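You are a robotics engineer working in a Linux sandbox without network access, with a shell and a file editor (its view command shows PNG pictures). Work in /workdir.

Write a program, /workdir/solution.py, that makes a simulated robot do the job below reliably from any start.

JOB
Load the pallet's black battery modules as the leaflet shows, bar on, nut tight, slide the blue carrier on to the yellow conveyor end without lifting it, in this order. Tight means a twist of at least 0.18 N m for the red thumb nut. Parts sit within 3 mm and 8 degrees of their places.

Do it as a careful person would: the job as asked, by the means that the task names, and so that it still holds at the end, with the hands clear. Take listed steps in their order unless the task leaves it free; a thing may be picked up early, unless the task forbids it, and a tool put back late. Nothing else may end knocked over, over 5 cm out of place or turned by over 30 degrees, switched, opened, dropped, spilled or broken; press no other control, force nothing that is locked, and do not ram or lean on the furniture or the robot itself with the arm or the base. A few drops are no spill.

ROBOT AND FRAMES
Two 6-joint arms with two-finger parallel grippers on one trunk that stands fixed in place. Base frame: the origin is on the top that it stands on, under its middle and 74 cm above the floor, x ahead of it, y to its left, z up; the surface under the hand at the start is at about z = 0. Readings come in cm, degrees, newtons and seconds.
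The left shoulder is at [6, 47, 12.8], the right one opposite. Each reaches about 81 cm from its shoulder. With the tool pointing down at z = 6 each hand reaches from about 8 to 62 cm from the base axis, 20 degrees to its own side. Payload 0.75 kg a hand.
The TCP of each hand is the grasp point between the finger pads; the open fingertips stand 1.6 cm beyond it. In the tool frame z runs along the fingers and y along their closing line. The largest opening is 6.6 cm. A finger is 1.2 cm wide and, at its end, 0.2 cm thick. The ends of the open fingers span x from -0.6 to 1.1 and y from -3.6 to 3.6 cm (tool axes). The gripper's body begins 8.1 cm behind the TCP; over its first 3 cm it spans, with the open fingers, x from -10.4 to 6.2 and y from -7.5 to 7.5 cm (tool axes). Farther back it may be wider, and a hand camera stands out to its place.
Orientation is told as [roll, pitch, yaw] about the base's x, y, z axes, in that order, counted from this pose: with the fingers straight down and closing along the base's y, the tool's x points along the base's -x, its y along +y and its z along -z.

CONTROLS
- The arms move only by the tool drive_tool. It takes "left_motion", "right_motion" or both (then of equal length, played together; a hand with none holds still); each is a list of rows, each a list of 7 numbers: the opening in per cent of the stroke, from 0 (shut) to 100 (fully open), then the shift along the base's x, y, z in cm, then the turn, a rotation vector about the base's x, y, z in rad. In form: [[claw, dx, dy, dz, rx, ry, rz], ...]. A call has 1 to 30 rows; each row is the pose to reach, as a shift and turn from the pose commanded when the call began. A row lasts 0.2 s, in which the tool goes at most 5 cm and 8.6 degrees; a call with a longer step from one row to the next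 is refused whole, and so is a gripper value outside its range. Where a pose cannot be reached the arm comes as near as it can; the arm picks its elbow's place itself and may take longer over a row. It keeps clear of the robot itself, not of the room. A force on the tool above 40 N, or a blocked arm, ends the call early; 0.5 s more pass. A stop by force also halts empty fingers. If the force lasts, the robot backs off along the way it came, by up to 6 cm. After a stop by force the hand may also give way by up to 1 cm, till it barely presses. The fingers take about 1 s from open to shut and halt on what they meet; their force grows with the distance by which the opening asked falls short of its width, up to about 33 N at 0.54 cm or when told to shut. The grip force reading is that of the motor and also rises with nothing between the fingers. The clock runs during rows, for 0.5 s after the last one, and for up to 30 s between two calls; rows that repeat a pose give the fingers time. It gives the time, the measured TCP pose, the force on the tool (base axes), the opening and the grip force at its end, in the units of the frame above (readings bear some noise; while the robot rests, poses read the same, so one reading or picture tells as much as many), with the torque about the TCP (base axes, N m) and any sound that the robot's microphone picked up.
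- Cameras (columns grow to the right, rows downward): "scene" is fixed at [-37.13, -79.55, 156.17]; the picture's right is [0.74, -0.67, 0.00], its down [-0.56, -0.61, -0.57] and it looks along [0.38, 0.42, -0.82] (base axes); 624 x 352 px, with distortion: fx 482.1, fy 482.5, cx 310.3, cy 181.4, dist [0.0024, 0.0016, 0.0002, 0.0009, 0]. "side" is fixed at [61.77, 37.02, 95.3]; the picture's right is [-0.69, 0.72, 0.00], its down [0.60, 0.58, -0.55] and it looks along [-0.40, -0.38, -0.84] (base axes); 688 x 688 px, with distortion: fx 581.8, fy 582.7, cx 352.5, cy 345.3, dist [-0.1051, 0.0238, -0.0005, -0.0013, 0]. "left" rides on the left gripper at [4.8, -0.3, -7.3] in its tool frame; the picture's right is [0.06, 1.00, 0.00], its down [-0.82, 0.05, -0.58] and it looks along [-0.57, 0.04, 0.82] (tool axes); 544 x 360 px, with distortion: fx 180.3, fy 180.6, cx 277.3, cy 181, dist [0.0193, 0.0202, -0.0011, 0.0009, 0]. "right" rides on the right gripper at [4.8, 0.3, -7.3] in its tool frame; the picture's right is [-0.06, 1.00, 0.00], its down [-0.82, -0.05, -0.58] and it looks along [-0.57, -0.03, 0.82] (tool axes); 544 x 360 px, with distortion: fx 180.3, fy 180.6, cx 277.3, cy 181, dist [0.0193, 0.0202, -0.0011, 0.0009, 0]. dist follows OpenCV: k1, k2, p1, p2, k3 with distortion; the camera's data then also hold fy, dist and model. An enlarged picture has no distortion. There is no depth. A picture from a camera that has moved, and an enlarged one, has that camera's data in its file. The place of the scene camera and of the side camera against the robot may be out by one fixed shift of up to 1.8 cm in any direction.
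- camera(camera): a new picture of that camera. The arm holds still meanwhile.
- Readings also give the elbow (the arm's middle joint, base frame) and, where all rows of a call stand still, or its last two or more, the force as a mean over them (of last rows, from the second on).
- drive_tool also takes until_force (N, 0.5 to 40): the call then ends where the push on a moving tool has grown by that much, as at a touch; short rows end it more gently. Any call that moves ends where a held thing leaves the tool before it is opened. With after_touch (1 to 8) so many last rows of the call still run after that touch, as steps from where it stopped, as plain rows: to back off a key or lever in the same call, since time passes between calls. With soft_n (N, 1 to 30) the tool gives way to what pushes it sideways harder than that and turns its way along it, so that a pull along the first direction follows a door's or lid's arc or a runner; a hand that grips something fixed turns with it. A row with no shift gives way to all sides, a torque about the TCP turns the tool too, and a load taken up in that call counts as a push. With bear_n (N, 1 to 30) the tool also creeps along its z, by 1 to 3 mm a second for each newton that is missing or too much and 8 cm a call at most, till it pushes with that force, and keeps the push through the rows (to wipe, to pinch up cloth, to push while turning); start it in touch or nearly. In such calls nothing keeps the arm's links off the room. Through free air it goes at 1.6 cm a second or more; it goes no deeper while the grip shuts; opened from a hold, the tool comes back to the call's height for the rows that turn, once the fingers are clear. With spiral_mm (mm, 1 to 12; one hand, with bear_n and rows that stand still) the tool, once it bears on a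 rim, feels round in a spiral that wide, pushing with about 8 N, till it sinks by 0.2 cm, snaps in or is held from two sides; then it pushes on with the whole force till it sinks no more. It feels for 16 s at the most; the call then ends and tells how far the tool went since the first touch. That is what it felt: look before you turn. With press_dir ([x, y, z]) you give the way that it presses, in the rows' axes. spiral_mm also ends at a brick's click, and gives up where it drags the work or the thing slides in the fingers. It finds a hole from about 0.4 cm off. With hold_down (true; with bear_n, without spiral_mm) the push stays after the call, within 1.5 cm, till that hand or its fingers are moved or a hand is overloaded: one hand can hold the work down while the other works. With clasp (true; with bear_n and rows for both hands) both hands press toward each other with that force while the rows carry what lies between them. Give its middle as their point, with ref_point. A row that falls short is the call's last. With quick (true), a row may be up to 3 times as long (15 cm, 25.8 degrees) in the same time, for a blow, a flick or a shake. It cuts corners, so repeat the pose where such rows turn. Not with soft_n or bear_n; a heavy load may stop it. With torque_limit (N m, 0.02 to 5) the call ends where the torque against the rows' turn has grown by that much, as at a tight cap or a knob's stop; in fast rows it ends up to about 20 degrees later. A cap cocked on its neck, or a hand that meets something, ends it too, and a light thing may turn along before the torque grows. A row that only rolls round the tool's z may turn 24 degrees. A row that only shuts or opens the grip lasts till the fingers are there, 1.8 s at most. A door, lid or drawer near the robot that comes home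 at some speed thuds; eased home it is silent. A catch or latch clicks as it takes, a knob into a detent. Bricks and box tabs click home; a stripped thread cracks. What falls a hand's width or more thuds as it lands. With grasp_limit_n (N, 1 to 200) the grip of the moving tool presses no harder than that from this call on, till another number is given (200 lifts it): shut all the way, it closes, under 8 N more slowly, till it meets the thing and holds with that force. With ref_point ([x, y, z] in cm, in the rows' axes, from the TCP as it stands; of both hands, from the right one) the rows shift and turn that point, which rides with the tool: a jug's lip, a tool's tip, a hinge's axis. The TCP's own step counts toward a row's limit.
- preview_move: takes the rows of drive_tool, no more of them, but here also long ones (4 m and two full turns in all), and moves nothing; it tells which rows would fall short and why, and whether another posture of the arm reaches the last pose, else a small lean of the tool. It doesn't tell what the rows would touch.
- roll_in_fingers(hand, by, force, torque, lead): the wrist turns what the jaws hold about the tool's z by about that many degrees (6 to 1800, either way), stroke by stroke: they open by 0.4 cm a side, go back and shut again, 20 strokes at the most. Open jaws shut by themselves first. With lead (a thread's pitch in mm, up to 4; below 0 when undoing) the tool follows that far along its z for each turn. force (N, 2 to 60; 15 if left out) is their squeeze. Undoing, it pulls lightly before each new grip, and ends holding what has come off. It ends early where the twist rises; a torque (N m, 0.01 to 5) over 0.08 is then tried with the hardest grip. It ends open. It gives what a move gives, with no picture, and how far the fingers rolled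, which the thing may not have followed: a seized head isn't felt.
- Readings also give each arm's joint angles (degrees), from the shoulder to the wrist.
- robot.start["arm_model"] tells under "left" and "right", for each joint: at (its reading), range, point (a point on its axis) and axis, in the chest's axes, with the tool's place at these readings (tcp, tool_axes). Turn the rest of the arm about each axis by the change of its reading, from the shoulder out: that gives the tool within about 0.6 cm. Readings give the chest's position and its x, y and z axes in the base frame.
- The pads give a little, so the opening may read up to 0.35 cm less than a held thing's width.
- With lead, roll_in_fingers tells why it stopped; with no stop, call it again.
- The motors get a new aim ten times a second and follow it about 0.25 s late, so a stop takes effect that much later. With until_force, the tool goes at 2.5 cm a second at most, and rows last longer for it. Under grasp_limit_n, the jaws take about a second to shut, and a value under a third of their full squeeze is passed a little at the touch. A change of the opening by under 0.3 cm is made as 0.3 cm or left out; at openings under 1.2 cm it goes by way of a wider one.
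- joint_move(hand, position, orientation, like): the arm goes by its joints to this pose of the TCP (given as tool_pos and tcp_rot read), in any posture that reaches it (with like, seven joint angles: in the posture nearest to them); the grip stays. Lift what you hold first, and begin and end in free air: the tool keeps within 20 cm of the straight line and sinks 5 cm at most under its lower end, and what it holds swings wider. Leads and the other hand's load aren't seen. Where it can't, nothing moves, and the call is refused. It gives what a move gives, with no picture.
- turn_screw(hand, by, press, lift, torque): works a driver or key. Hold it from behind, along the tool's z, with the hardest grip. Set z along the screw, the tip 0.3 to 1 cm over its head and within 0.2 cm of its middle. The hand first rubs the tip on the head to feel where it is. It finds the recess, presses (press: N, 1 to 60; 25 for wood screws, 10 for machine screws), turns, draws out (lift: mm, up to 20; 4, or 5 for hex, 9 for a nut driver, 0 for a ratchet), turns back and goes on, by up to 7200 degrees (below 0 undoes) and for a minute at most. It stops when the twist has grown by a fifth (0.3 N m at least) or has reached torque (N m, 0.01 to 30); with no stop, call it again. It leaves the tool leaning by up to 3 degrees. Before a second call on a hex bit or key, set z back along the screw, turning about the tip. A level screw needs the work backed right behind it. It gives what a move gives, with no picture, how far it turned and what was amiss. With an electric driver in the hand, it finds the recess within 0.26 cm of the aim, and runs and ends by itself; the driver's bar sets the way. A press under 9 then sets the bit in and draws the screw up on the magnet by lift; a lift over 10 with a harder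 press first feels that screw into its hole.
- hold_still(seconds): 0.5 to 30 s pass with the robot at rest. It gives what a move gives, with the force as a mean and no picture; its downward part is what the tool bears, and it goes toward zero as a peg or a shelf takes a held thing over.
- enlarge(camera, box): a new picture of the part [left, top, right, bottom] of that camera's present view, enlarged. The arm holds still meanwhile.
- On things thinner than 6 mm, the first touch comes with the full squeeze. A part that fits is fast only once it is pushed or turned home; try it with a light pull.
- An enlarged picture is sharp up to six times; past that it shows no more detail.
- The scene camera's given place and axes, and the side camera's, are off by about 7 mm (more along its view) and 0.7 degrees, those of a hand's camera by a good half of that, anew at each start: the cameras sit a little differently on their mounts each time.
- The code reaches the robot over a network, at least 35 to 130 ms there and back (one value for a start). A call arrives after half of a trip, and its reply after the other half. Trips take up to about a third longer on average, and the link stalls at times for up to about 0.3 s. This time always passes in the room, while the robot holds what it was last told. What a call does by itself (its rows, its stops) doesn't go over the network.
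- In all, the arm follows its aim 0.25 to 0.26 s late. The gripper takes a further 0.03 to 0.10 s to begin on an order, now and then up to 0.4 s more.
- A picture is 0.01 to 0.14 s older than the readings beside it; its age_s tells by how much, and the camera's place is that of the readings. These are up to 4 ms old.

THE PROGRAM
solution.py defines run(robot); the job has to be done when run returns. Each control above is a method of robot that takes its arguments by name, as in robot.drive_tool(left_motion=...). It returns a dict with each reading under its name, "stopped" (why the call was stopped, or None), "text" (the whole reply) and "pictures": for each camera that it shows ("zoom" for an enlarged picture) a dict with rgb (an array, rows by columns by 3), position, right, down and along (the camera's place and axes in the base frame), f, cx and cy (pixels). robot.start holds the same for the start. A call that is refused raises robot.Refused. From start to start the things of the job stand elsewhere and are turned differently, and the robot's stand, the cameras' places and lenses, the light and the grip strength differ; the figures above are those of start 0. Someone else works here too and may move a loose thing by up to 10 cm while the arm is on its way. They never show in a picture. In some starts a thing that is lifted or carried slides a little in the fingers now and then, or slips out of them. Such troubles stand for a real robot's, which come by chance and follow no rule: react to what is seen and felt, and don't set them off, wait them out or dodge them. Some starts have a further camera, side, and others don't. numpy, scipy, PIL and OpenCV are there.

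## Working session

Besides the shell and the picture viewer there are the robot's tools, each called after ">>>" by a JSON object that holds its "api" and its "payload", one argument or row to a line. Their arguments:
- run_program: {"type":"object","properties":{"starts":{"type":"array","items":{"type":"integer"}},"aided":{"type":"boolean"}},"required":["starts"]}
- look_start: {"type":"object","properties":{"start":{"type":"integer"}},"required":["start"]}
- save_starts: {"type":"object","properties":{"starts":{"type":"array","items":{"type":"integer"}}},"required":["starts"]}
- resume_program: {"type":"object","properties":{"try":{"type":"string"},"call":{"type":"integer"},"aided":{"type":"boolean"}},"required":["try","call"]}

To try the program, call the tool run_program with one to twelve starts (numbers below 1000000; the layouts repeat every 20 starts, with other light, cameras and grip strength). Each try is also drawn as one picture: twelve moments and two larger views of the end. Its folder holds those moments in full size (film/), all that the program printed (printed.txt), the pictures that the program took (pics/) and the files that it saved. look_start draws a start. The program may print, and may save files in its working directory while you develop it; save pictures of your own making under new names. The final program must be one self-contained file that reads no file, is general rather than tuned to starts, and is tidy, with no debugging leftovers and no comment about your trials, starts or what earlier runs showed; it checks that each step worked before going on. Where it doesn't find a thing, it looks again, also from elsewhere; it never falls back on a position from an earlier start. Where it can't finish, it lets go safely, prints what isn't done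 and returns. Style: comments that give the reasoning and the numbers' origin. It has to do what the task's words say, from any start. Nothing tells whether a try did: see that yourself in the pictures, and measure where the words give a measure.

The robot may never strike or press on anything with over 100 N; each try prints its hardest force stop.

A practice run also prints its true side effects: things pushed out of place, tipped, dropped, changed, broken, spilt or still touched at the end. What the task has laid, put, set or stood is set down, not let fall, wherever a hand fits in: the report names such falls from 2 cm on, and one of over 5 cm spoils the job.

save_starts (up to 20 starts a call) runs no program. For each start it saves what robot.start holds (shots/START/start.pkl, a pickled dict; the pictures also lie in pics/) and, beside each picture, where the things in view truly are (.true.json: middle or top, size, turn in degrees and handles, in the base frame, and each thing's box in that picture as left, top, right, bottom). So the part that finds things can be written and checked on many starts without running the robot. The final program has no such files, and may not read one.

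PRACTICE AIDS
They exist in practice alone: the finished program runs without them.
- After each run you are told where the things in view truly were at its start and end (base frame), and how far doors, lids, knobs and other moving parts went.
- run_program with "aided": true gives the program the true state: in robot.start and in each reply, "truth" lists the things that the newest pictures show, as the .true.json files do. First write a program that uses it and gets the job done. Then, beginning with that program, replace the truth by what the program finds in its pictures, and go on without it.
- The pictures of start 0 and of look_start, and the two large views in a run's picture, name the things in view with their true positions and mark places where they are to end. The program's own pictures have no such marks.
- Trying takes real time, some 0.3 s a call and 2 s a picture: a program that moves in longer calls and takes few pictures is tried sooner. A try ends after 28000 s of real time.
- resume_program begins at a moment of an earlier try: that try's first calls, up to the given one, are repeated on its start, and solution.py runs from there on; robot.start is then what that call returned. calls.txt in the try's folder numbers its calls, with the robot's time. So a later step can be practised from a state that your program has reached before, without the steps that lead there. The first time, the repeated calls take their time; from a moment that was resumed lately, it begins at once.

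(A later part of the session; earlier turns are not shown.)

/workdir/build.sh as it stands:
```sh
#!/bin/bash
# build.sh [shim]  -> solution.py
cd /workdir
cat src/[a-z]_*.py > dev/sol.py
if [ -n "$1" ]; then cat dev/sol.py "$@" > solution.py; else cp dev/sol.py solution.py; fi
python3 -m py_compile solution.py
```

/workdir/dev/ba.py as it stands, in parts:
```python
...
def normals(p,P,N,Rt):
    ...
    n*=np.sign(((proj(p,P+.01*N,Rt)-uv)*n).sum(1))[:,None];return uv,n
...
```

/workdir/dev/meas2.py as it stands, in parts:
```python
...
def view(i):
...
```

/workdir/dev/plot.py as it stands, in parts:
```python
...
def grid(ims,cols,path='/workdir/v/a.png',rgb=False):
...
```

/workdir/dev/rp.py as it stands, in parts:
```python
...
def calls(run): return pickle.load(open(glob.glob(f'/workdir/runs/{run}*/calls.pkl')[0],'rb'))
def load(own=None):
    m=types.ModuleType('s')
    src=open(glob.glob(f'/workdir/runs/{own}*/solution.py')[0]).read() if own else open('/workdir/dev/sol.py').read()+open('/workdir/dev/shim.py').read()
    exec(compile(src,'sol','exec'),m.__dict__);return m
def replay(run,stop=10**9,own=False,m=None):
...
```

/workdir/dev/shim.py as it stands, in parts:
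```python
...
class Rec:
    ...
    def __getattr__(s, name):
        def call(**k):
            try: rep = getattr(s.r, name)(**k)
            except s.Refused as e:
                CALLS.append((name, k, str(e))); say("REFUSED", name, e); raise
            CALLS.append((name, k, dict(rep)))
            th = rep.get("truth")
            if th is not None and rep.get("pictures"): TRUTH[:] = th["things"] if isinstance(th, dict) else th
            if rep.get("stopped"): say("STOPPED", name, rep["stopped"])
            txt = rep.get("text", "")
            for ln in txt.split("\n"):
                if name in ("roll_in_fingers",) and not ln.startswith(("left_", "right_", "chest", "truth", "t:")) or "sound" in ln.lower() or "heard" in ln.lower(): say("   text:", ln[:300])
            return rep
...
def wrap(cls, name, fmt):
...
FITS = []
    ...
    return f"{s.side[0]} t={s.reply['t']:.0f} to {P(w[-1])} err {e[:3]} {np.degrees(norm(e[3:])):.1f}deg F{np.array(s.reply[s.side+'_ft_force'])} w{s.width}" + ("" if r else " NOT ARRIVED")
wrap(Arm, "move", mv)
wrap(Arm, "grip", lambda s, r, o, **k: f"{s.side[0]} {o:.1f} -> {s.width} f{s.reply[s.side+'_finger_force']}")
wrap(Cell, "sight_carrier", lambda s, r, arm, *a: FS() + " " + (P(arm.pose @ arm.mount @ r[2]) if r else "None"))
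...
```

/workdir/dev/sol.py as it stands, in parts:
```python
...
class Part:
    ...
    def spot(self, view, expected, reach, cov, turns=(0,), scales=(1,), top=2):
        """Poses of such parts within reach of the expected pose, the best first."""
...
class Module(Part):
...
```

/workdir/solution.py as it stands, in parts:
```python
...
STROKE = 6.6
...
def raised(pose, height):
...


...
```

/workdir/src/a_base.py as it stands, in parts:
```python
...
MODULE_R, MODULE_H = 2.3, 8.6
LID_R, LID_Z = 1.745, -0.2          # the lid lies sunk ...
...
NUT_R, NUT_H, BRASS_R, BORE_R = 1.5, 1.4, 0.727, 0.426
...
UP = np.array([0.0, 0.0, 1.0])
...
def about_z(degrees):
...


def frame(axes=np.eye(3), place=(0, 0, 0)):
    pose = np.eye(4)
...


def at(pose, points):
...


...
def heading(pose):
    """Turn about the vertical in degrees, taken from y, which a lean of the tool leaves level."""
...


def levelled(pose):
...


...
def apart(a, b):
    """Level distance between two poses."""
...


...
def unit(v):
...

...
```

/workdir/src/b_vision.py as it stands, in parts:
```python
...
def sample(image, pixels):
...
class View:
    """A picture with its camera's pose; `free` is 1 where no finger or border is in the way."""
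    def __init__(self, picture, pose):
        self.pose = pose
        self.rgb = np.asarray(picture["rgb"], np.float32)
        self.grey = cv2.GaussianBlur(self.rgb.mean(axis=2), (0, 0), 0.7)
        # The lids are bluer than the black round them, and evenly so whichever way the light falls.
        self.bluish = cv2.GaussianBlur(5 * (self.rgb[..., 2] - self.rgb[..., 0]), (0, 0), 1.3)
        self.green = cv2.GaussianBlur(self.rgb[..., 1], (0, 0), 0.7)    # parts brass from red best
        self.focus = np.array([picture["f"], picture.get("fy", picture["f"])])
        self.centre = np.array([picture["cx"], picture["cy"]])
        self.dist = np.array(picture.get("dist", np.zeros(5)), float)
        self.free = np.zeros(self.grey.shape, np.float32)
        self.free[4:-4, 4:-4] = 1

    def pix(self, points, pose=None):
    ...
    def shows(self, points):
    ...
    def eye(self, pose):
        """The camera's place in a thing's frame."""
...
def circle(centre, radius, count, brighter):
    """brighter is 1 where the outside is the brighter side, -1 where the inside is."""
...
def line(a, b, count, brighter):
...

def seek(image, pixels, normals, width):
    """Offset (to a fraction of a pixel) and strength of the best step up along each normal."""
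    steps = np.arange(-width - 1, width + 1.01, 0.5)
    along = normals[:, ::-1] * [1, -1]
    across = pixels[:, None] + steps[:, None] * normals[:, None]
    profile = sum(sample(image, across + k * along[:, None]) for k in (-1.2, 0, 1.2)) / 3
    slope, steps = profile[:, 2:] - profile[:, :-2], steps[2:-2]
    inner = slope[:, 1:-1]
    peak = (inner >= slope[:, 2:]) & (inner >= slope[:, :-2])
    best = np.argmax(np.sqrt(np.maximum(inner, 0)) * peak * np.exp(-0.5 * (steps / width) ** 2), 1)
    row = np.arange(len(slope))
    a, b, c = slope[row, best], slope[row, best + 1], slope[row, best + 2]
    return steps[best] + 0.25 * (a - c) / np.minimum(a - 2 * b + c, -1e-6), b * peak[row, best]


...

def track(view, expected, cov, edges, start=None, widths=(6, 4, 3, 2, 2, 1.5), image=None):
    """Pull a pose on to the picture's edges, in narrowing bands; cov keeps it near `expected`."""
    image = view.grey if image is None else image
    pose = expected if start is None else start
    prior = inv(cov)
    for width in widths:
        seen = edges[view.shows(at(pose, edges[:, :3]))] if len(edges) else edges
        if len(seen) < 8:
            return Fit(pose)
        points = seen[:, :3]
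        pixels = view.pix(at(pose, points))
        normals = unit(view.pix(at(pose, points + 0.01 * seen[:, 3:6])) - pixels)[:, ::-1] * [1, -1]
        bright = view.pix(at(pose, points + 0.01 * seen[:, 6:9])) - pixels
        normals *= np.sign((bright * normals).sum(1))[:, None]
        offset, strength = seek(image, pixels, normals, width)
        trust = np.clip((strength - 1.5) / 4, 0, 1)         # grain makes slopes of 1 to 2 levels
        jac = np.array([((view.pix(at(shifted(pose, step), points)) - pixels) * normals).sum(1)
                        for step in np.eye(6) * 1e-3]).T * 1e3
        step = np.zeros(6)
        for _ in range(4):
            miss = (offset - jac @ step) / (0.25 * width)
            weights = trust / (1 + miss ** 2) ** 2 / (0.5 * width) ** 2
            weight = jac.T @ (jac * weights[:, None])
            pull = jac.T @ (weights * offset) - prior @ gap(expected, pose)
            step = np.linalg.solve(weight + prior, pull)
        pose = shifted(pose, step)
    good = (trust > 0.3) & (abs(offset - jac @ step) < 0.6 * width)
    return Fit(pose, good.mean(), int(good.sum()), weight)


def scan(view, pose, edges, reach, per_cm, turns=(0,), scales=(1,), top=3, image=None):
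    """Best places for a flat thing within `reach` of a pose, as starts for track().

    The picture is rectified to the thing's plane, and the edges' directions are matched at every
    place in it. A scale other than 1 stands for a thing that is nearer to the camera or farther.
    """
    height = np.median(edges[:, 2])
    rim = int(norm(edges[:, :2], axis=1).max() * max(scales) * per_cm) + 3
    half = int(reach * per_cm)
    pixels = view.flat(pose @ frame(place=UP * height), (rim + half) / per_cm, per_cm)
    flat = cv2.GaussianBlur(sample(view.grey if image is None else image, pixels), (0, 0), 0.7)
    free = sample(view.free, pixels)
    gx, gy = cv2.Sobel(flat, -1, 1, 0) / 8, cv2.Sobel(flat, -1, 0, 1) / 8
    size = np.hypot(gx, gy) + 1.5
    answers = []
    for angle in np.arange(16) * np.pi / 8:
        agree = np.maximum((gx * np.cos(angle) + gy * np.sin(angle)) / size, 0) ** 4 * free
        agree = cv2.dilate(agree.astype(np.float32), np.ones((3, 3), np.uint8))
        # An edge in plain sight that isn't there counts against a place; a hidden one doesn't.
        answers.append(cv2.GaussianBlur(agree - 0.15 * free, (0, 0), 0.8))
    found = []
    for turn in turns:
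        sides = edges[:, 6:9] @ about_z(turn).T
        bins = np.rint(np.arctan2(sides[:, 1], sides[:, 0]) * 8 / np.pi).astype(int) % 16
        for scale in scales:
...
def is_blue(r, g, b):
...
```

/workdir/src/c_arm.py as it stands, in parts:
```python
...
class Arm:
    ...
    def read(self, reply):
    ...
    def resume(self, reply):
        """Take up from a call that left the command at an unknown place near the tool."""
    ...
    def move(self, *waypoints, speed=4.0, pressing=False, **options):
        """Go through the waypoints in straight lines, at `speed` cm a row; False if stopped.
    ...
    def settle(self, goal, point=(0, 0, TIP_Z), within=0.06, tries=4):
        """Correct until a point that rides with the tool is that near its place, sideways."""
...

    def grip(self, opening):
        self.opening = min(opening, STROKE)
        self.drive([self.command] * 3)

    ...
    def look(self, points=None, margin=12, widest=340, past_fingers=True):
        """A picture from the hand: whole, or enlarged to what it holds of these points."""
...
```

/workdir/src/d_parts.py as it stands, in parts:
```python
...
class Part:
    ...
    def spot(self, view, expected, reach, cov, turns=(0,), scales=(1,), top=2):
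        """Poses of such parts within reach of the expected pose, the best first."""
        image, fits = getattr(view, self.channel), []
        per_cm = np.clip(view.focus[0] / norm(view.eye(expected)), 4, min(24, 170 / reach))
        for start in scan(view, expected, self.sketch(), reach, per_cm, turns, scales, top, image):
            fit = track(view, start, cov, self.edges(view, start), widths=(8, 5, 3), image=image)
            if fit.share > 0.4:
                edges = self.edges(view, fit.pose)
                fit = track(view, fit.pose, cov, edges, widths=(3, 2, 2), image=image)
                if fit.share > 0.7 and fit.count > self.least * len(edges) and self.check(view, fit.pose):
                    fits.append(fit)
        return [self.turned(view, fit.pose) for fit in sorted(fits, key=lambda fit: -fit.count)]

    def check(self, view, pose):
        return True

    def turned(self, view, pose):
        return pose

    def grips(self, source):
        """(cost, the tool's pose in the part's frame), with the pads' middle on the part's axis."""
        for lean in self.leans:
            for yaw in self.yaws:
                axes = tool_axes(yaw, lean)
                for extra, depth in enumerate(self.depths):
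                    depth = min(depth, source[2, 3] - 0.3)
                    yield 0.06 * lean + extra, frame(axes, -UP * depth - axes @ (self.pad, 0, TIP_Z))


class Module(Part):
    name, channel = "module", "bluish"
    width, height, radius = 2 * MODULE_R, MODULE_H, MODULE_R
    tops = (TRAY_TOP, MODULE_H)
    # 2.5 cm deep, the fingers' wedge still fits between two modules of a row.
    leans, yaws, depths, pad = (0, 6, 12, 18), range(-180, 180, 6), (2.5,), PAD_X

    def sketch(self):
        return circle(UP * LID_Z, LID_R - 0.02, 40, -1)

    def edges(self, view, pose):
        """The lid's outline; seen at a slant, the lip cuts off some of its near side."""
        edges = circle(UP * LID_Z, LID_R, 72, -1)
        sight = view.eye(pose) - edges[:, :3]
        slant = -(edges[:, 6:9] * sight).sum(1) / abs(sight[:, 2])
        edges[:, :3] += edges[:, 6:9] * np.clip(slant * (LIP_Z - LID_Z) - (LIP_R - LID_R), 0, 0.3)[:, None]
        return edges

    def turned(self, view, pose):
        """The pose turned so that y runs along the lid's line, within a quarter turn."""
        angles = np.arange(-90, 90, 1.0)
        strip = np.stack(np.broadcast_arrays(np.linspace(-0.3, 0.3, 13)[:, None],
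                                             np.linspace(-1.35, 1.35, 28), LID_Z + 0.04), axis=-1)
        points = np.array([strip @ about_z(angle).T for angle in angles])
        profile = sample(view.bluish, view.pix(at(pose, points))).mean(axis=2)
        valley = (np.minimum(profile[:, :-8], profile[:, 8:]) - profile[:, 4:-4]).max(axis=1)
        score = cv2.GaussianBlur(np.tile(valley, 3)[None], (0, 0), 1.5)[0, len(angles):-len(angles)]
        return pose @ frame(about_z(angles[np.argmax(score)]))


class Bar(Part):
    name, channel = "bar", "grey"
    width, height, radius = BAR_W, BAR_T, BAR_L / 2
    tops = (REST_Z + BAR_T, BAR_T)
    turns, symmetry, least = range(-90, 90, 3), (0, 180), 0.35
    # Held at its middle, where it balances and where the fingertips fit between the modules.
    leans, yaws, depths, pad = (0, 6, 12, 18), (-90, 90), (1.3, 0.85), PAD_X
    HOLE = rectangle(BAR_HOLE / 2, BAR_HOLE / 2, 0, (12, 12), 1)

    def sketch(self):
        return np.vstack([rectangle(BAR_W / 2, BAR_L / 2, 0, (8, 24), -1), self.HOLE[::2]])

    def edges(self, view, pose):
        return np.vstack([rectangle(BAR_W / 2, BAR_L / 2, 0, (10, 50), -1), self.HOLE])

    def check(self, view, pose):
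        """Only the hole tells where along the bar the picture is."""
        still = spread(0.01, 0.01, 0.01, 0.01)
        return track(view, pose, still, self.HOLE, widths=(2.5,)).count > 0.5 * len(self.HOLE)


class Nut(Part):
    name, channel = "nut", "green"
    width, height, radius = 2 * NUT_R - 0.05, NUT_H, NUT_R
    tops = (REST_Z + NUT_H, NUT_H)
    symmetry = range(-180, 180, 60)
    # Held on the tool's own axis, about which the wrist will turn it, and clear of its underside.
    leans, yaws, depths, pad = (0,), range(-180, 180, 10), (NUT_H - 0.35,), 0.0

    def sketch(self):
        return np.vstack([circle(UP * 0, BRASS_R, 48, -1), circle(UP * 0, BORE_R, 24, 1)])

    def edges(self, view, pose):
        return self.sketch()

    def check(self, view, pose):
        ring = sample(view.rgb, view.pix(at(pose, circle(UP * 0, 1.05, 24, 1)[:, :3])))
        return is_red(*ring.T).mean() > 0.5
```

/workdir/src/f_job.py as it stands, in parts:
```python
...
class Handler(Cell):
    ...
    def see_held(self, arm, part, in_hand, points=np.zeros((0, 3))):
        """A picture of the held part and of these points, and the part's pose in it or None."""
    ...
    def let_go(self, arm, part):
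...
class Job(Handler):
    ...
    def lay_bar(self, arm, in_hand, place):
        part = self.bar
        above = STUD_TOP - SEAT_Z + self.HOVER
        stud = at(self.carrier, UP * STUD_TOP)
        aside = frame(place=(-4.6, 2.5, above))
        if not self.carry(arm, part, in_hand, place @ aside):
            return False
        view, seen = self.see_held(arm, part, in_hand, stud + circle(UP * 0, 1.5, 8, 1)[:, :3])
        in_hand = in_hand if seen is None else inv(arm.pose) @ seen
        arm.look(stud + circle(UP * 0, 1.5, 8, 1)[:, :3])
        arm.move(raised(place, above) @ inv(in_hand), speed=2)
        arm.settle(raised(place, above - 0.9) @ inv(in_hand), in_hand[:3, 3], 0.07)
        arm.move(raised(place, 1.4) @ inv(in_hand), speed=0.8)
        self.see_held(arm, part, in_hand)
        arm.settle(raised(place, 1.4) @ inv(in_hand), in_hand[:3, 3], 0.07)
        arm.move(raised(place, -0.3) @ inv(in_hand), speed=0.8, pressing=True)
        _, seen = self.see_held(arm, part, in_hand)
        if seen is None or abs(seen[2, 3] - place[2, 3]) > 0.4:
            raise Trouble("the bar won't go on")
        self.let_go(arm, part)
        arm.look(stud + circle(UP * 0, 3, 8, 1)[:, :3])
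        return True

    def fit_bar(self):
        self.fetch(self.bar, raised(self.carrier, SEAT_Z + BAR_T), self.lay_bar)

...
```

View /workdir/v/a.png

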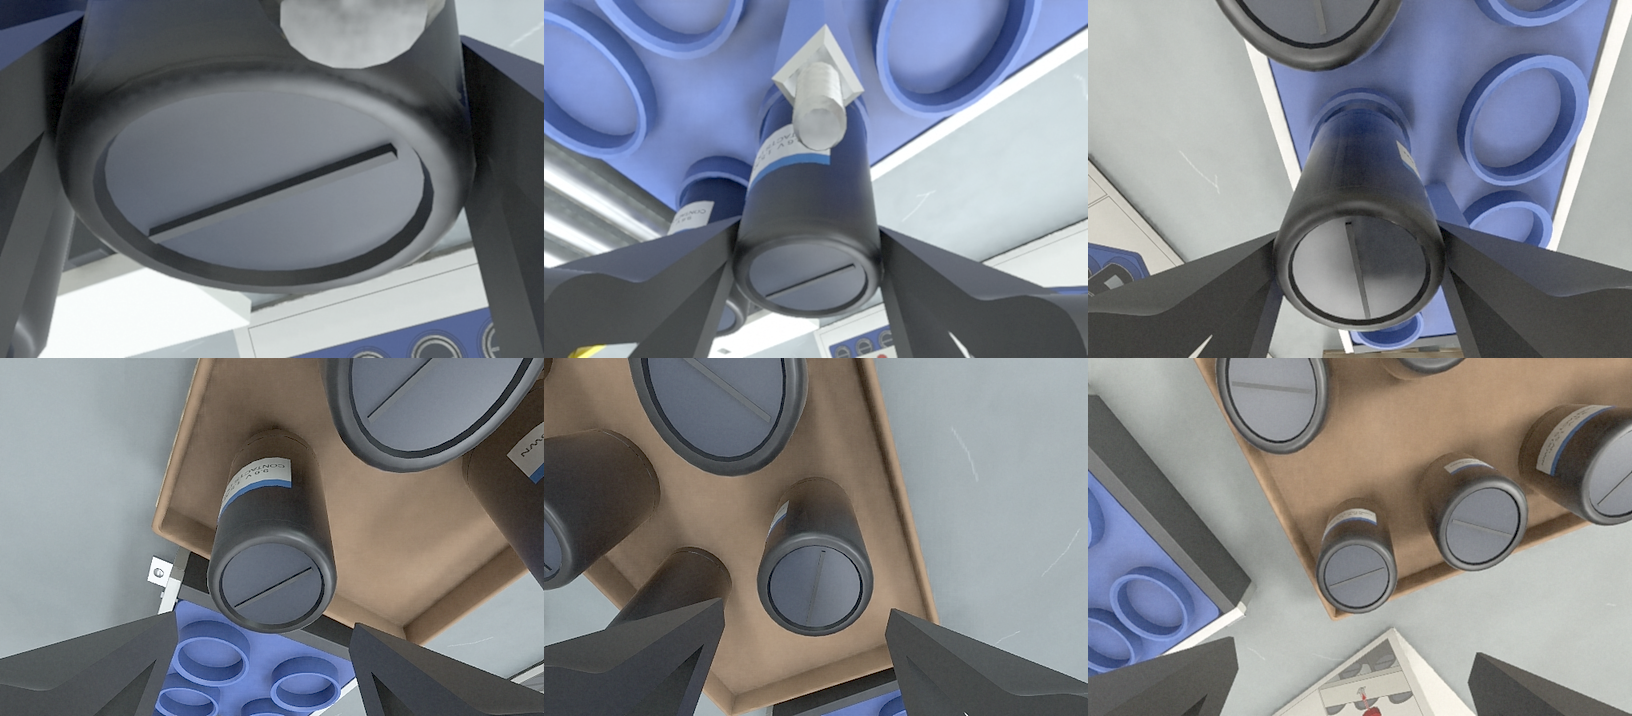

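```bash
cd /workdir && python3 - <<'E'
import sys; sys.path.insert(0,'dev')
from rp import *
import glob
m=load()
S=[x for f in sorted(glob.glob('/workdir/v/spots_*.pkl')) for x in pickle.load(open(f,'rb')) if x[2]=='module']
ims=[];CC={}
for run,n,_,pose,free,a,k in S:
    if a[1]!=11 or len(ims)>=12: continue
    if run not in CC: CC[run]=calls(run)[1]
    rep=CC[run][n-1][2]; v=m.View(list(rep['pictures'].values())[0],pose); v.free=free
    ps=m.Module().spot(v,*a,**k)
    if not ps: continue
    p=m.levelled(min(ps,key=lambda p:m.apart(p,a[0])))
    ang=np.radians(np.arange(-180,180,.75))+np.pi; z=-np.arange(0,8.6,1/30)
    P=np.stack(np.broadcast_arrays(2.3*np.cos(ang)[None],2.3*np.sin(ang)[None],z[:,None]),-1)
    im=m.sample(v.rgb,v.pix(m.at(p,P))); e=v.eye(p)
    vis=((e[:2]-P[...,:2])*P[...,:2]).sum(-1)>0
    im=(255*(im/255)**.6*vis[...,None]).astype(np.uint8).copy()
    for d in range(-180,180,30): cv2.line(im,(int((d+180)/.75),0),(int((d+180)/.75),8 if d else 25),(255,0,0))
    for d in range(9): cv2.line(im,(0,d*30),(10,d*30),(255,0,0))
    ims.append(im)
grid(ims,3,rgb=True)
E
```

```text
(no output)
```

View /workdir/v/a.png

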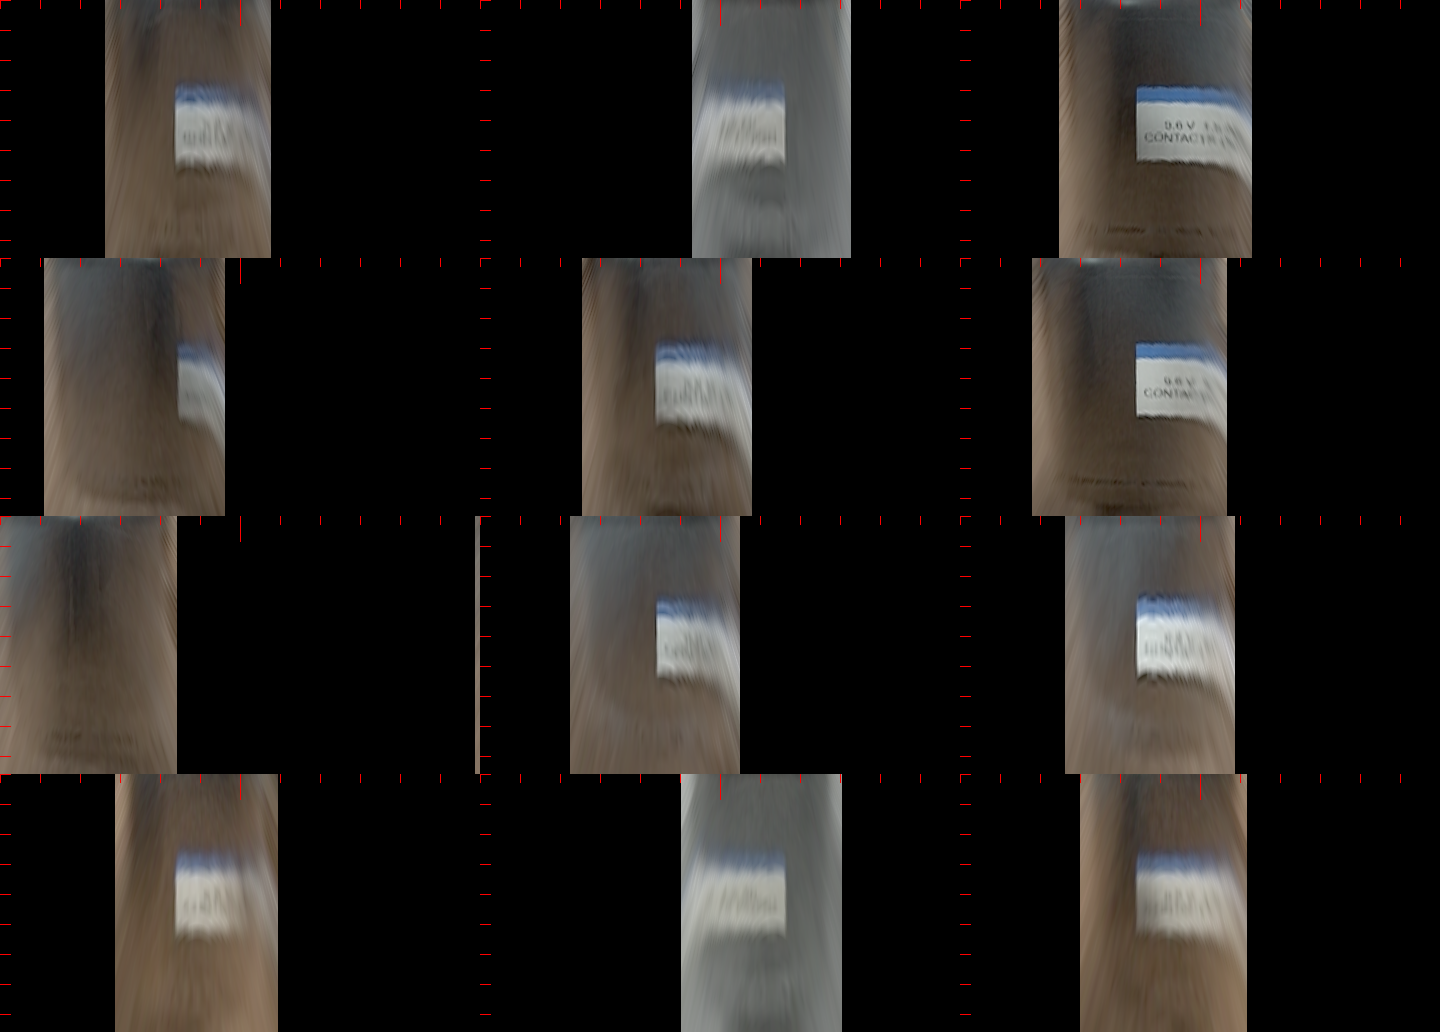

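```bash
cd /workdir && python3 - <<'E'
import re
def sub(f,a,b,n=1):
    s=open(f).read(); assert s.count(a)>=1,(f,a); open(f,'w').write(s.replace(a,b) if n==0 else s.replace(a,b,n))
V='src/b_vision.py'
sub(V,'''        # The lids are bluer than the black round them, and evenly so whichever way the light falls.
        self.bluish = cv2.GaussianBlur(5 * (self.rgb[..., 2] - self.rgb[..., 0]), (0, 0), 1.3)
        self.green = cv2.GaussianBlur(self.rgb[..., 1], (0, 0), 0.7)    # parts brass from red best
''','''        self.bluish = cv2.GaussianBlur(5 * (self.rgb[..., 2] - self.rgb[..., 0]), (0, 0), 1.3)
        self.green = cv2.GaussianBlur(self.rgb[..., 1], (0, 0), 0.7)
''')
sub(V,'''def seek(image, pixels, normals, width):
    """Offset (to a fraction of a pixel) and strength of the best step up along each normal."""
    steps = np.arange(-width - 1, width + 1.01, 0.5)
    along = normals[:, ::-1] * [1, -1]
    across = pixels[:, None] + steps[:, None] * normals[:, None]
    profile = sum(sample(image, across + k * along[:, None]) for k in (-1.2, 0, 1.2)) / 3
    slope, steps = profile[:, 2:] - profile[:, :-2], steps[2:-2]
''','''def seek(images, pixels, normals, width):
    """Offset (to a fraction of a pixel) and strength of the best step up along each normal."""
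    steps = np.arange(-width - 1, width + 1.01, 0.5)
    along = normals[:, ::-1] * [1, -1]
    across = pixels[:, None] + steps[:, None] * normals[:, None]
    profile = np.array([sum(sample(image, across + k * along[:, None]) for k in (-1.2, 0, 1.2)) / 3
                        for image in images])
    slope, steps = (profile[..., 2:] - profile[..., :-2]).max(axis=0), steps[2:-2]
''')
sub(V,'widths=(6, 4, 3, 2, 2, 1.5), image=None):','widths=(6, 4, 3, 2, 2, 1.5), images=None):')
sub(V,'    image = view.grey if image is None else image\n','')
sub(V,'seek(image, pixels, normals, width)\n        trust','seek(images or [view.grey], pixels, normals, width)\n        trust')
sub(V,'top=3, image=None):','top=3, images=None):')
sub(V,'''    flat = cv2.GaussianBlur(sample(view.grey if image is None else image, pixels), (0, 0), 0.7)
    free = sample(view.free, pixels)
    gx, gy = cv2.Sobel(flat, -1, 1, 0) / 8, cv2.Sobel(flat, -1, 0, 1) / 8
''','''    flats = [cv2.GaussianBlur(sample(image, pixels), (0, 0), 0.7) for image in images or [view.grey]]
    free = sample(view.free, pixels)
    gx, gy = (np.array([cv2.Sobel(flat, -1, dx, 1 - dx) / 8 for flat in flats]) for dx in (1, 0))
''')
sub(V,'np.maximum((gx * np.cos(angle) + gy * np.sin(angle)) / size, 0) ** 4 * free','np.maximum(((gx * np.cos(angle) + gy * np.sin(angle)) / size).max(axis=0), 0) ** 4 * free')
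D='src/d_parts.py'
sub(D,'image, fits = getattr(view, self.channel), []','images, fits = self.images(view), []')
sub(D,'scales, top, image)','scales, top, images)')
sub(D,'image=image','images=images',0)
sub(D,'''    def check(self, view, pose):
        return True
''','''    def images(self, view):
        return [view.grey]

    def check(self, view, pose):
        return True
''')
sub(D,'name, channel = "module", "bluish"','name = "module"')
sub(D,'name, channel = "bar", "grey"','name = "bar"')
sub(D,'name, channel = "nut", "green"','name = "nut"')
sub(D,'''    def sketch(self):
        return circle(UP * LID_Z''','''    def images(self, view):
        """The lid is bluer than the glossy lip round it, and where it glares itself, brighter."""
        return [view.bluish, view.grey]

    def sketch(self):
        return circle(UP * LID_Z''')
sub(D,'''    def sketch(self):
        return np.vstack([circle(UP * 0, BRASS_R''','''    def images(self, view):
        return [view.green]     # parts brass from red best

    def sketch(self):
        return np.vstack([circle(UP * 0, BRASS_R''')
s=open(D).read()
a=s.index('    def turned(self, view, pose):\n        """The pose turned so'); b=s.index('class Bar')
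s=s[:a]+'''    def check(self, view, pose):
        """A pocket far below has the size of a lid, but no black lip round it."""
        lip = at(pose, circle(UP * 0, 2.05, 24, 1)[:, :3])
        r, g, b = sample(view.rgb, view.pix(lip[view.shows(lip)] if view.shows(lip).any() else lip)).T
        return np.mean(is_blue(r, g, b) | (g > 150)) < 0.3

    def turned(self, view, pose):
        """The pose turned by less than a quarter turn, so that y runs along the lid's rib."""
        angles = np.arange(-90, 90, 1.0)
        strip = np.stack(np.broadcast_arrays(np.linspace(-0.3, 0.3, 25)[:, None],
                                             np.linspace(-1.35, 1.35, 40), LID_Z + 0.04), axis=-1)
        pixels = view.pix(at(pose, np.array([strip @ about_z(angle).T for angle in angles])))
        # Averaged along the rib's own direction, its two edges stay sharpest.
        score = sum((np.diff(sample(image, pixels).mean(axis=2), axis=1) ** 2).sum(axis=1)
                    for image in self.images(view))
        score = cv2.GaussianBlur(np.tile(score, 3)[None], (0, 0), 1.5)[0, len(angles):-len(angles)]
        return pose @ frame(about_z(angles[np.argmax(score)]))

    def label_vote(self, view, pose):
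        """Above 0 where the label is seen at its place, below 0 where that place is seen bare."""
        angles = np.radians(np.arange(-40, 41, 8))
        out = np.c_[-np.cos(angles), np.sin(angles), 0 * angles]
        sight = view.eye(pose) - MODULE_R * out
        facing = (unit(sight * [1, 1, 0]) * out).sum(axis=1) > 0.3
        points = at(pose, MODULE_R * out[:, None] - UP * np.array([1.8, 3.9, 4.4, 4.9])[:, None])
        grey = sample(view.grey, view.pix(points))
        bright = np.median(grey[:, 1:], axis=1) > 1.6 * grey[:, 0]
        # Only from steeply above is it sure that no neighbour hides the label.
        steep = norm(sight[:, :2], axis=1) * 4.4 / (sight[:, 2] + 4.4) < 1.8
        return np.where(bright, 1, -1 * steep)[facing & view.shows(points).all(axis=1)].sum()


'''+s[b:]
open(D,'w').write(s)
E
./build.sh dev/shim.py
cat > dev/evlid.py <<'E'
import sys; sys.path.insert(0,'/workdir/dev')
from rp import *
import glob,os
S=[x for f in sorted(glob.glob('/workdir/v/spots_*.pkl')) for x in pickle.load(open(f,'rb')) if x[2]=='module']
m=load(); CC={}; res=[]; votes=[]
for run,n,_,pose,free,a,k in S:
    if run not in CC: CC[run]=calls(run)[1]
    rep=CC[run][n-1][2]; v=m.View(list(rep['pictures'].values())[0],pose); v.free=free
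    if 'truth' not in rep: continue
    th=rep['truth']; th=th['things'] if isinstance(th,dict) else th
    T=np.array([np.array(t['centre'])+(0,0,4.3) for t in th if 'module' in t['name']]); Y=[t['yaw']+90 for t in th if 'module' in t['name']]
    p=m.Module(); m.FITS.clear()
    ps=p.spot(v,*a,**k); u=[]
    for q in ps:
        if all(m.apart(q,o)>3 for o in u): u.append(q)
    e=[(q[:3,3]-T[np.argmin(np.linalg.norm(T-q[:3,3],axis=1))]) for q in u]
    ye=[(m.heading(q)-Y[np.argmin(np.linalg.norm(T-q[:3,3],axis=1))]+90)%180-90 for q in u]
    best=max([f.count for f in m.FITS],default=0)
    votes+=[(p.label_vote(v,q),p.label_vote(v,q@m.frame(m.about_z(180))),int(a[1])) for q in u]
    res.append((len(u),best,max([np.linalg.norm(x) for x in e],default=0),max([abs(y) for y in ye],default=0),a[1]))
    if (not u and a[1]<12) or res[-1][2]>.85 or res[-1][3]>2.5: print(run,n,np.round(res[-1],2))
r=np.array(res); h=r[:,4]<2; print(r[:,0].sum(),'held found',(r[h,0]>0).sum(),h.sum(),'mean count',r[h,1].mean(),'min',r[h,1].min(),'err',r[h,2].mean())
print(sorted(set((int(a),int(b),c) for a,b,c in votes)))
E
time python3 dev/evlid.py
```

```text
008_start26 66 [ 0.  63.   0.   0.   1.5]
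79.0 held found 44 45 mean count 66.62222222222222 min 60.0 err 0.3931125506125936
[(0, -4, 11), (0, -2, 1), (0, 0, 1), (0, 0, 11), (0, 0, 14), (1, 0, 1), (1, 0, 11), (2, 0, 1), (2, 0, 11), (2, 0, 14), (3, 0, 14), (4, 0, 11), (5, 0, 11), (5, 0, 14), (6, 0, 1), (6, 0, 11), (6, 0, 14), (7, 0, 1), (7, 0, 11), (7, 0, 14), (8, 0, 1), (8, 0, 11), (9, 0, 14), (10, 0, 14), (11, 0, 14)]
real	0m4.984s
user	0m4.548s
sys	0m0.709s
```

```bash
cd /workdir && cat > /tmp/x.py <<'E'
import sys; sys.path.insert(0,'/workdir/dev')
from rp import *
import glob
S=[x for f in sorted(glob.glob('/workdir/v/spots_*.pkl')) for x in pickle.load(open(f,'rb')) if x[2]=='module']
m=load(); CC={}; out=[]
for run,n,_,pose,free,a,k in S:
    if run not in CC: CC[run]=calls(run)[1]
    rep=CC[run][n-1][2]; v=m.View(list(rep['pictures'].values())[0],pose); v.free=free
    th=rep['truth']; th=th['things'] if isinstance(th,dict) else th
    T=np.array([np.array(t['centre'])+(0,0,4.3) for t in th if 'module' in t['name']])
    p=m.Module(); p.check=lambda *a:True
    for q in p.spot(v,*a,**k):
        e=np.linalg.norm(T-q[:3,3],axis=1).min()
        lip=m.at(q,m.circle(m.UP*0,2.05,24,1)[:,:3]); lip=lip[v.shows(lip)]
        c=m.sample(v.rgb,v.pix(lip)); lid=m.sample(v.rgb,v.pix(m.at(q,m.circle(m.UP*-.2,1.1,24,1)[:,:3])))
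        f=(m.is_blue(*c.T).mean(),(c[:,1]>150).mean(),m.is_blue(*lid.T).mean())
        if e>1 or max(f)>.1: print(run,n,'err %.1f'%e,np.round(f,2),np.median(c,0),np.median(lid,0))
E
python3 /tmp/x.py
```

```text
007_start3 65 err 0.6 [0.   0.21 0.  ] [79.19 86.13 88.47] [65.55 72.85 83.7 ]
007_start3 69 err 0.6 [0.   0.19 0.  ] [78.69 83.59 83.59] [69.97 76.26 85.59]
007_start3 105 err 0.8 [0.06 0.   0.17] [38.93 42.05 46.25] [53.76 61.12 72.99]
008_start26 58 err 0.3 [0.12 0.   0.04] [45.04 47.88 55.77] [49.13 56.42 68.89]
008_start26 62 err 0.7 [0.06 0.22 0.  ] [48.4  54.49 60.44] [68.16 74.85 84.68]
008_start26 66 err 0.3 [0.   0.33 0.  ] [83.08 86.78 88.  ] [57.71 63.26 70.37]
008_start26 74 err 0.2 [0.   0.   0.38] [33.73 36.9  39.49] [35.52 41.24 50.4 ]
008_start26 78 err 0.3 [0.   0.   0.33] [47.13 50.4  52.47] [50.75 57.91 71.71]
008_start26 99 err 0.3 [0.   0.16 0.08] [43.88 45.91 49.34] [47.84 54.13 66.29]
008_start26 112 err 0.1 [0.   0.   0.38] [38.23 42.11 43.32] [37.1  43.05 53.46]
008_start26 116 err 0.1 [0.   0.   0.33] [29.12 31.65 32.58] [34.93 40.6  51.05]
```

```bash
cd /workdir && python3 - <<'E'
def sub(f,a,b,n=1):
    s=open(f).read(); assert s.count(a)>=1,(f,a); open(f,'w').write(s.replace(a,b) if n==0 else s.replace(a,b,n))
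D='src/d_parts.py'
sub(D,'''        r, g, b = sample(view.rgb, view.pix(lip[view.shows(lip)] if view.shows(lip).any() else lip)).T
        return np.mean(is_blue(r, g, b) | (g > 150)) < 0.3''','''        return is_blue(*sample(view.rgb, view.pix(lip)).T).mean() < 0.5''')
sub(D,'range(-90, 90, 3), (0, 180), 0.35','range(-90, 90, 3), (0, 180), 0.22')
E
cat > dev/mkresume.py <<'E'
"""mkresume.py run step [own]: dev/state.py lets solution.py go on from the start of Job.<step> in that run."""
import sys,copy,base64,zlib; sys.path.insert(0,'/workdir/dev')
from rp import *
run,step=sys.argv[1:3]
m=load(run); snap={}
f=getattr(m.Job,step)
def plain(o,skip): return {k:copy.deepcopy(v) for k,v in vars(o).items() if k not in skip}
def g(s,*a):
    snap.update(call=len(m.CALLS),arms=[plain(a,('robot','whole','reply')) for a in s.arms],
        job=plain(s,('robot','arms','left','right','module','bar','nut')),loose=[p.loose for p in (s.module,s.bar,s.nut)])
    raise End
setattr(m.Job,step,g)
replay(run,m=m)
st=calls(run)[0]
snap['start']={k:v for k,v in st.items() if k not in('pictures','truth','text')}
snap['start']['pictures']={n:{k:(v if k!='rgb' else np.asarray(v).shape) for k,v in p.items()} for n,p in st['pictures'].items()}
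blob=base64.b64encode(zlib.compress(pickle.dumps(snap))).decode()
open('/workdir/dev/state.py','w').write(f'''

import base64, zlib
SNAP = pickle.loads(zlib.decompress(base64.b64decode({blob!r})))
_init = Job.__init__
def init(s, robot):
    now = robot.start
    st = dict(SNAP["start"]); st["pictures"] = {{n: dict(p, rgb=np.zeros(p["rgb"])) for n, p in st["pictures"].items()}}
    robot.start = st
    _init(s, robot)
    for arm, d in zip(s.arms, SNAP["arms"]):
        vars(arm).update(d)
        if "t" in now: arm.reply = now
    vars(s).update(SNAP["job"])
    for p, l in zip((s.module, s.bar, s.nut), SNAP["loose"]): p.loose = l
Job.__init__ = init
for name in ("get_ready", "load_modules", "fit_bar", "fit_nut", "send_off"):
    if name == {step!r}: break
    setattr(Job, name, lambda s: None)
''')
print('resume at call',snap['call'])
E
python3 dev/mkresume.py 008_start26 fit_bar
python3 - <<'E'
def sub(f,a,b,n=1):
    s=open(f).read(); assert s.count(a)>=1,(f,a); open(f,'w').write(s.replace(a,b) if n==0 else s.replace(a,b,n))
sub('/workdir/src/c_arm.py','''    def grip(self, opening):''','''    def press(self, force, seconds, **options):
        """Push straight down with this force, over and above the joints' friction."""
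        rows = [[100 * self.opening / STROKE, 0, 0, 0, 0, 0, 0]] * round(seconds / 0.2)
        self.resume(self.robot.drive_tool(**{self.side + "_motion": rows}, bear_n=force,
                                          press_dir=[0, 0, -1], **options))

    def grip(self, opening):''')
J='/workdir/src/f_job.py'
s=open(J).read()
a=s.index('        arm.look(stud + circle(UP * 0, 1.5, 8, 1)[:, :3])\n        arm.move(raised(place, above)'); b=s.index('    def fit_bar')
s=s[:a]+'''        arm.move(raised(place, above) @ inv(in_hand), speed=2)
        arm.settle(raised(place, above - 0.9) @ inv(in_hand), in_hand[:3, 3], 0.15)
        arm.move(raised(place, 1.0) @ inv(in_hand), speed=0.8)
        self.see_held(arm, part, in_hand)
        arm.press(8, 2)
        self.see_held(arm, part, in_hand)
        arm.press(14, 2)
        self.see_held(arm, part, in_hand)
        self.let_go(arm, part)
        arm.look(stud + circle(UP * 0, 3, 8, 1)[:, :3])
        return True

'''+s[b:]
open(J,'w').write(s)
sub('/workdir/dev/shim.py','wrap(Arm, "move", mv)','''wrap(Arm, "move", mv)
wrap(Arm, "resume", lambda s, r, rep: f"{s.side[0]} t={rep['t']:.0f} at {P(s.pose)} F{np.array(rep[s.side+'_ft_force'])} T{np.array(rep[s.side+'_torque'])} w{s.width} q6 {np.degrees(s.q[5]):.0f}")''')
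sub('/workdir/dev/shim.py','if name in ("roll_in_fingers",) and not','if (name in ("roll_in_fingers",) or "bear_n" in k or "torque_limit" in k) and not')
E
./build.sh dev/shim.py dev/state.py
```

```text
Calibrated on 10 pictures, with a misfit of 0.9 sigma.
resume at call 143
```

>>> {"api": "resume_program", "payload": {
  "try": "008_start26",
  "call": 143,
  "aided": true
}}

```text
start 26: the program ran to its end; ended at 510 s after 66 calls; force stops 0; side effects: none; picture: runs/009_start26/film.png
truly, at the start (base frame, cm): compact battery module middle [37.7, 46.6, 8.3], turned -110.0 degrees; compact battery module middle [37.4, 39.8, 8.3], turned -62.0 degrees; compact battery module middle [36.7, 33.1, 8.3], turned -129.0 degrees; compact battery module middle [36.2, 26.3, 8.3], turned -97.0 degrees; compact battery module middle [28.7, 47.1, 8.3], turned -79.0 degrees; compact battery module middle [28.2, 40.3, 8.3], turned -89.0 degrees; compact battery module middle [28.0, 33.6, 8.3], turned -111.0 degrees; compact battery module middle [27.6, 26.7, 8.3], turned -121.0 degrees; hold-down bar middle [48.6, -13.5, 5.5], turned -99.0 degrees; red thumb nut middle [46.1, -29.8, 5.7], turned -99.0 degrees; blue carrier middle [32.5, 4.8, 10.4], turned -90.0 degrees; conveyor roller middle [32.5, -39.6, 3.0], turned to 0.0 degrees (shut 0.0, open 360.0); conveyor roller middle [32.5, -34.5, 3.0], turned to 0.0 degrees (shut 0.0, open 360.0); shallow cardboard tray middle [32.6, 36.7, 5.0], turned -93.0 degrees; conveyor roller middle [32.5, -29.5, 3.0], turned to 0.0 degrees (shut 0.0, open 360.0); quarter pallet middle [32.6, 36.7, 1.8], turned -93.0 degrees
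truly, at the end (base frame, cm): compact battery module middle [28.3, 13.4, 9.7], turned -90.0 degrees; compact battery module middle [28.3, 0.1, 9.7], turned -89.0 degrees; compact battery module middle [36.4, 6.8, 9.7], turned -90.0 degrees; compact battery module middle [36.3, -6.6, 9.7], turned -90.0 degrees; compact battery module middle [28.3, 6.7, 9.7], turned -90.0 degrees; compact battery module middle [28.4, -6.4, 9.7], turned -89.0 degrees; compact battery module middle [36.4, 13.4, 9.7], turned -90.0 degrees; compact battery module middle [36.3, 0.2, 9.7], turned -91.0 degrees; hold-down bar middle [32.4, 3.5, 14.5], turned -90.0 degrees; red thumb nut middle [32.3, 3.4, 16.3], turned -101.0 degrees; blue carrier middle [32.3, 3.4, 10.4], turned -90.0 degrees; conveyor roller middle [32.5, -39.6, 3.0], turned to 0.0 degrees (shut 0.0, open 360.0); shallow cardboard tray middle [32.6, 36.7, 5.0], turned -93.0 degrees; conveyor roller middle [32.5, -34.5, 3.0], turned to 0.0 degrees (shut 0.0, open 360.0); conveyor roller middle [32.5, -29.5, 3.0], turned to 0.0 degrees (shut 0.0, open 360.0); quarter pallet middle [32.6, 36.7, 1.8], turned -93.0 degrees
truly, parts that move: conveyor roller turns from 0 (shut) to 360 (open) degrees: 0 at the start, 0 to 0 on the way, 0 at the end; conveyor roller turns from 0 (shut) to 360 (open) degrees: 0 at the start, 0 to 0 on the way, 0 at the end; conveyor roller turns from 0 (shut) to 360 (open) degrees: 0 at the start, 0 to 0 on the way, 0 at the end; conveyor roller turns from 0 (shut) to 360 (open) degrees: 0 at the start, 0 to 0 on the way, 0 at the end; conveyor roller turns from 0 (shut) to 360 (open) degrees: 0 at the start, 0 to 0 on the way, 0 at the end; conveyor roller turns from 0 (shut) to 360 (open) degrees: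 0 at the start, 0 to 21.6 on the way, 21.6 at the end; conveyor roller turns from 0 (shut) to 360 (open) degrees: 0 at the start, 0 to 0 on the way, 0 at the end
```

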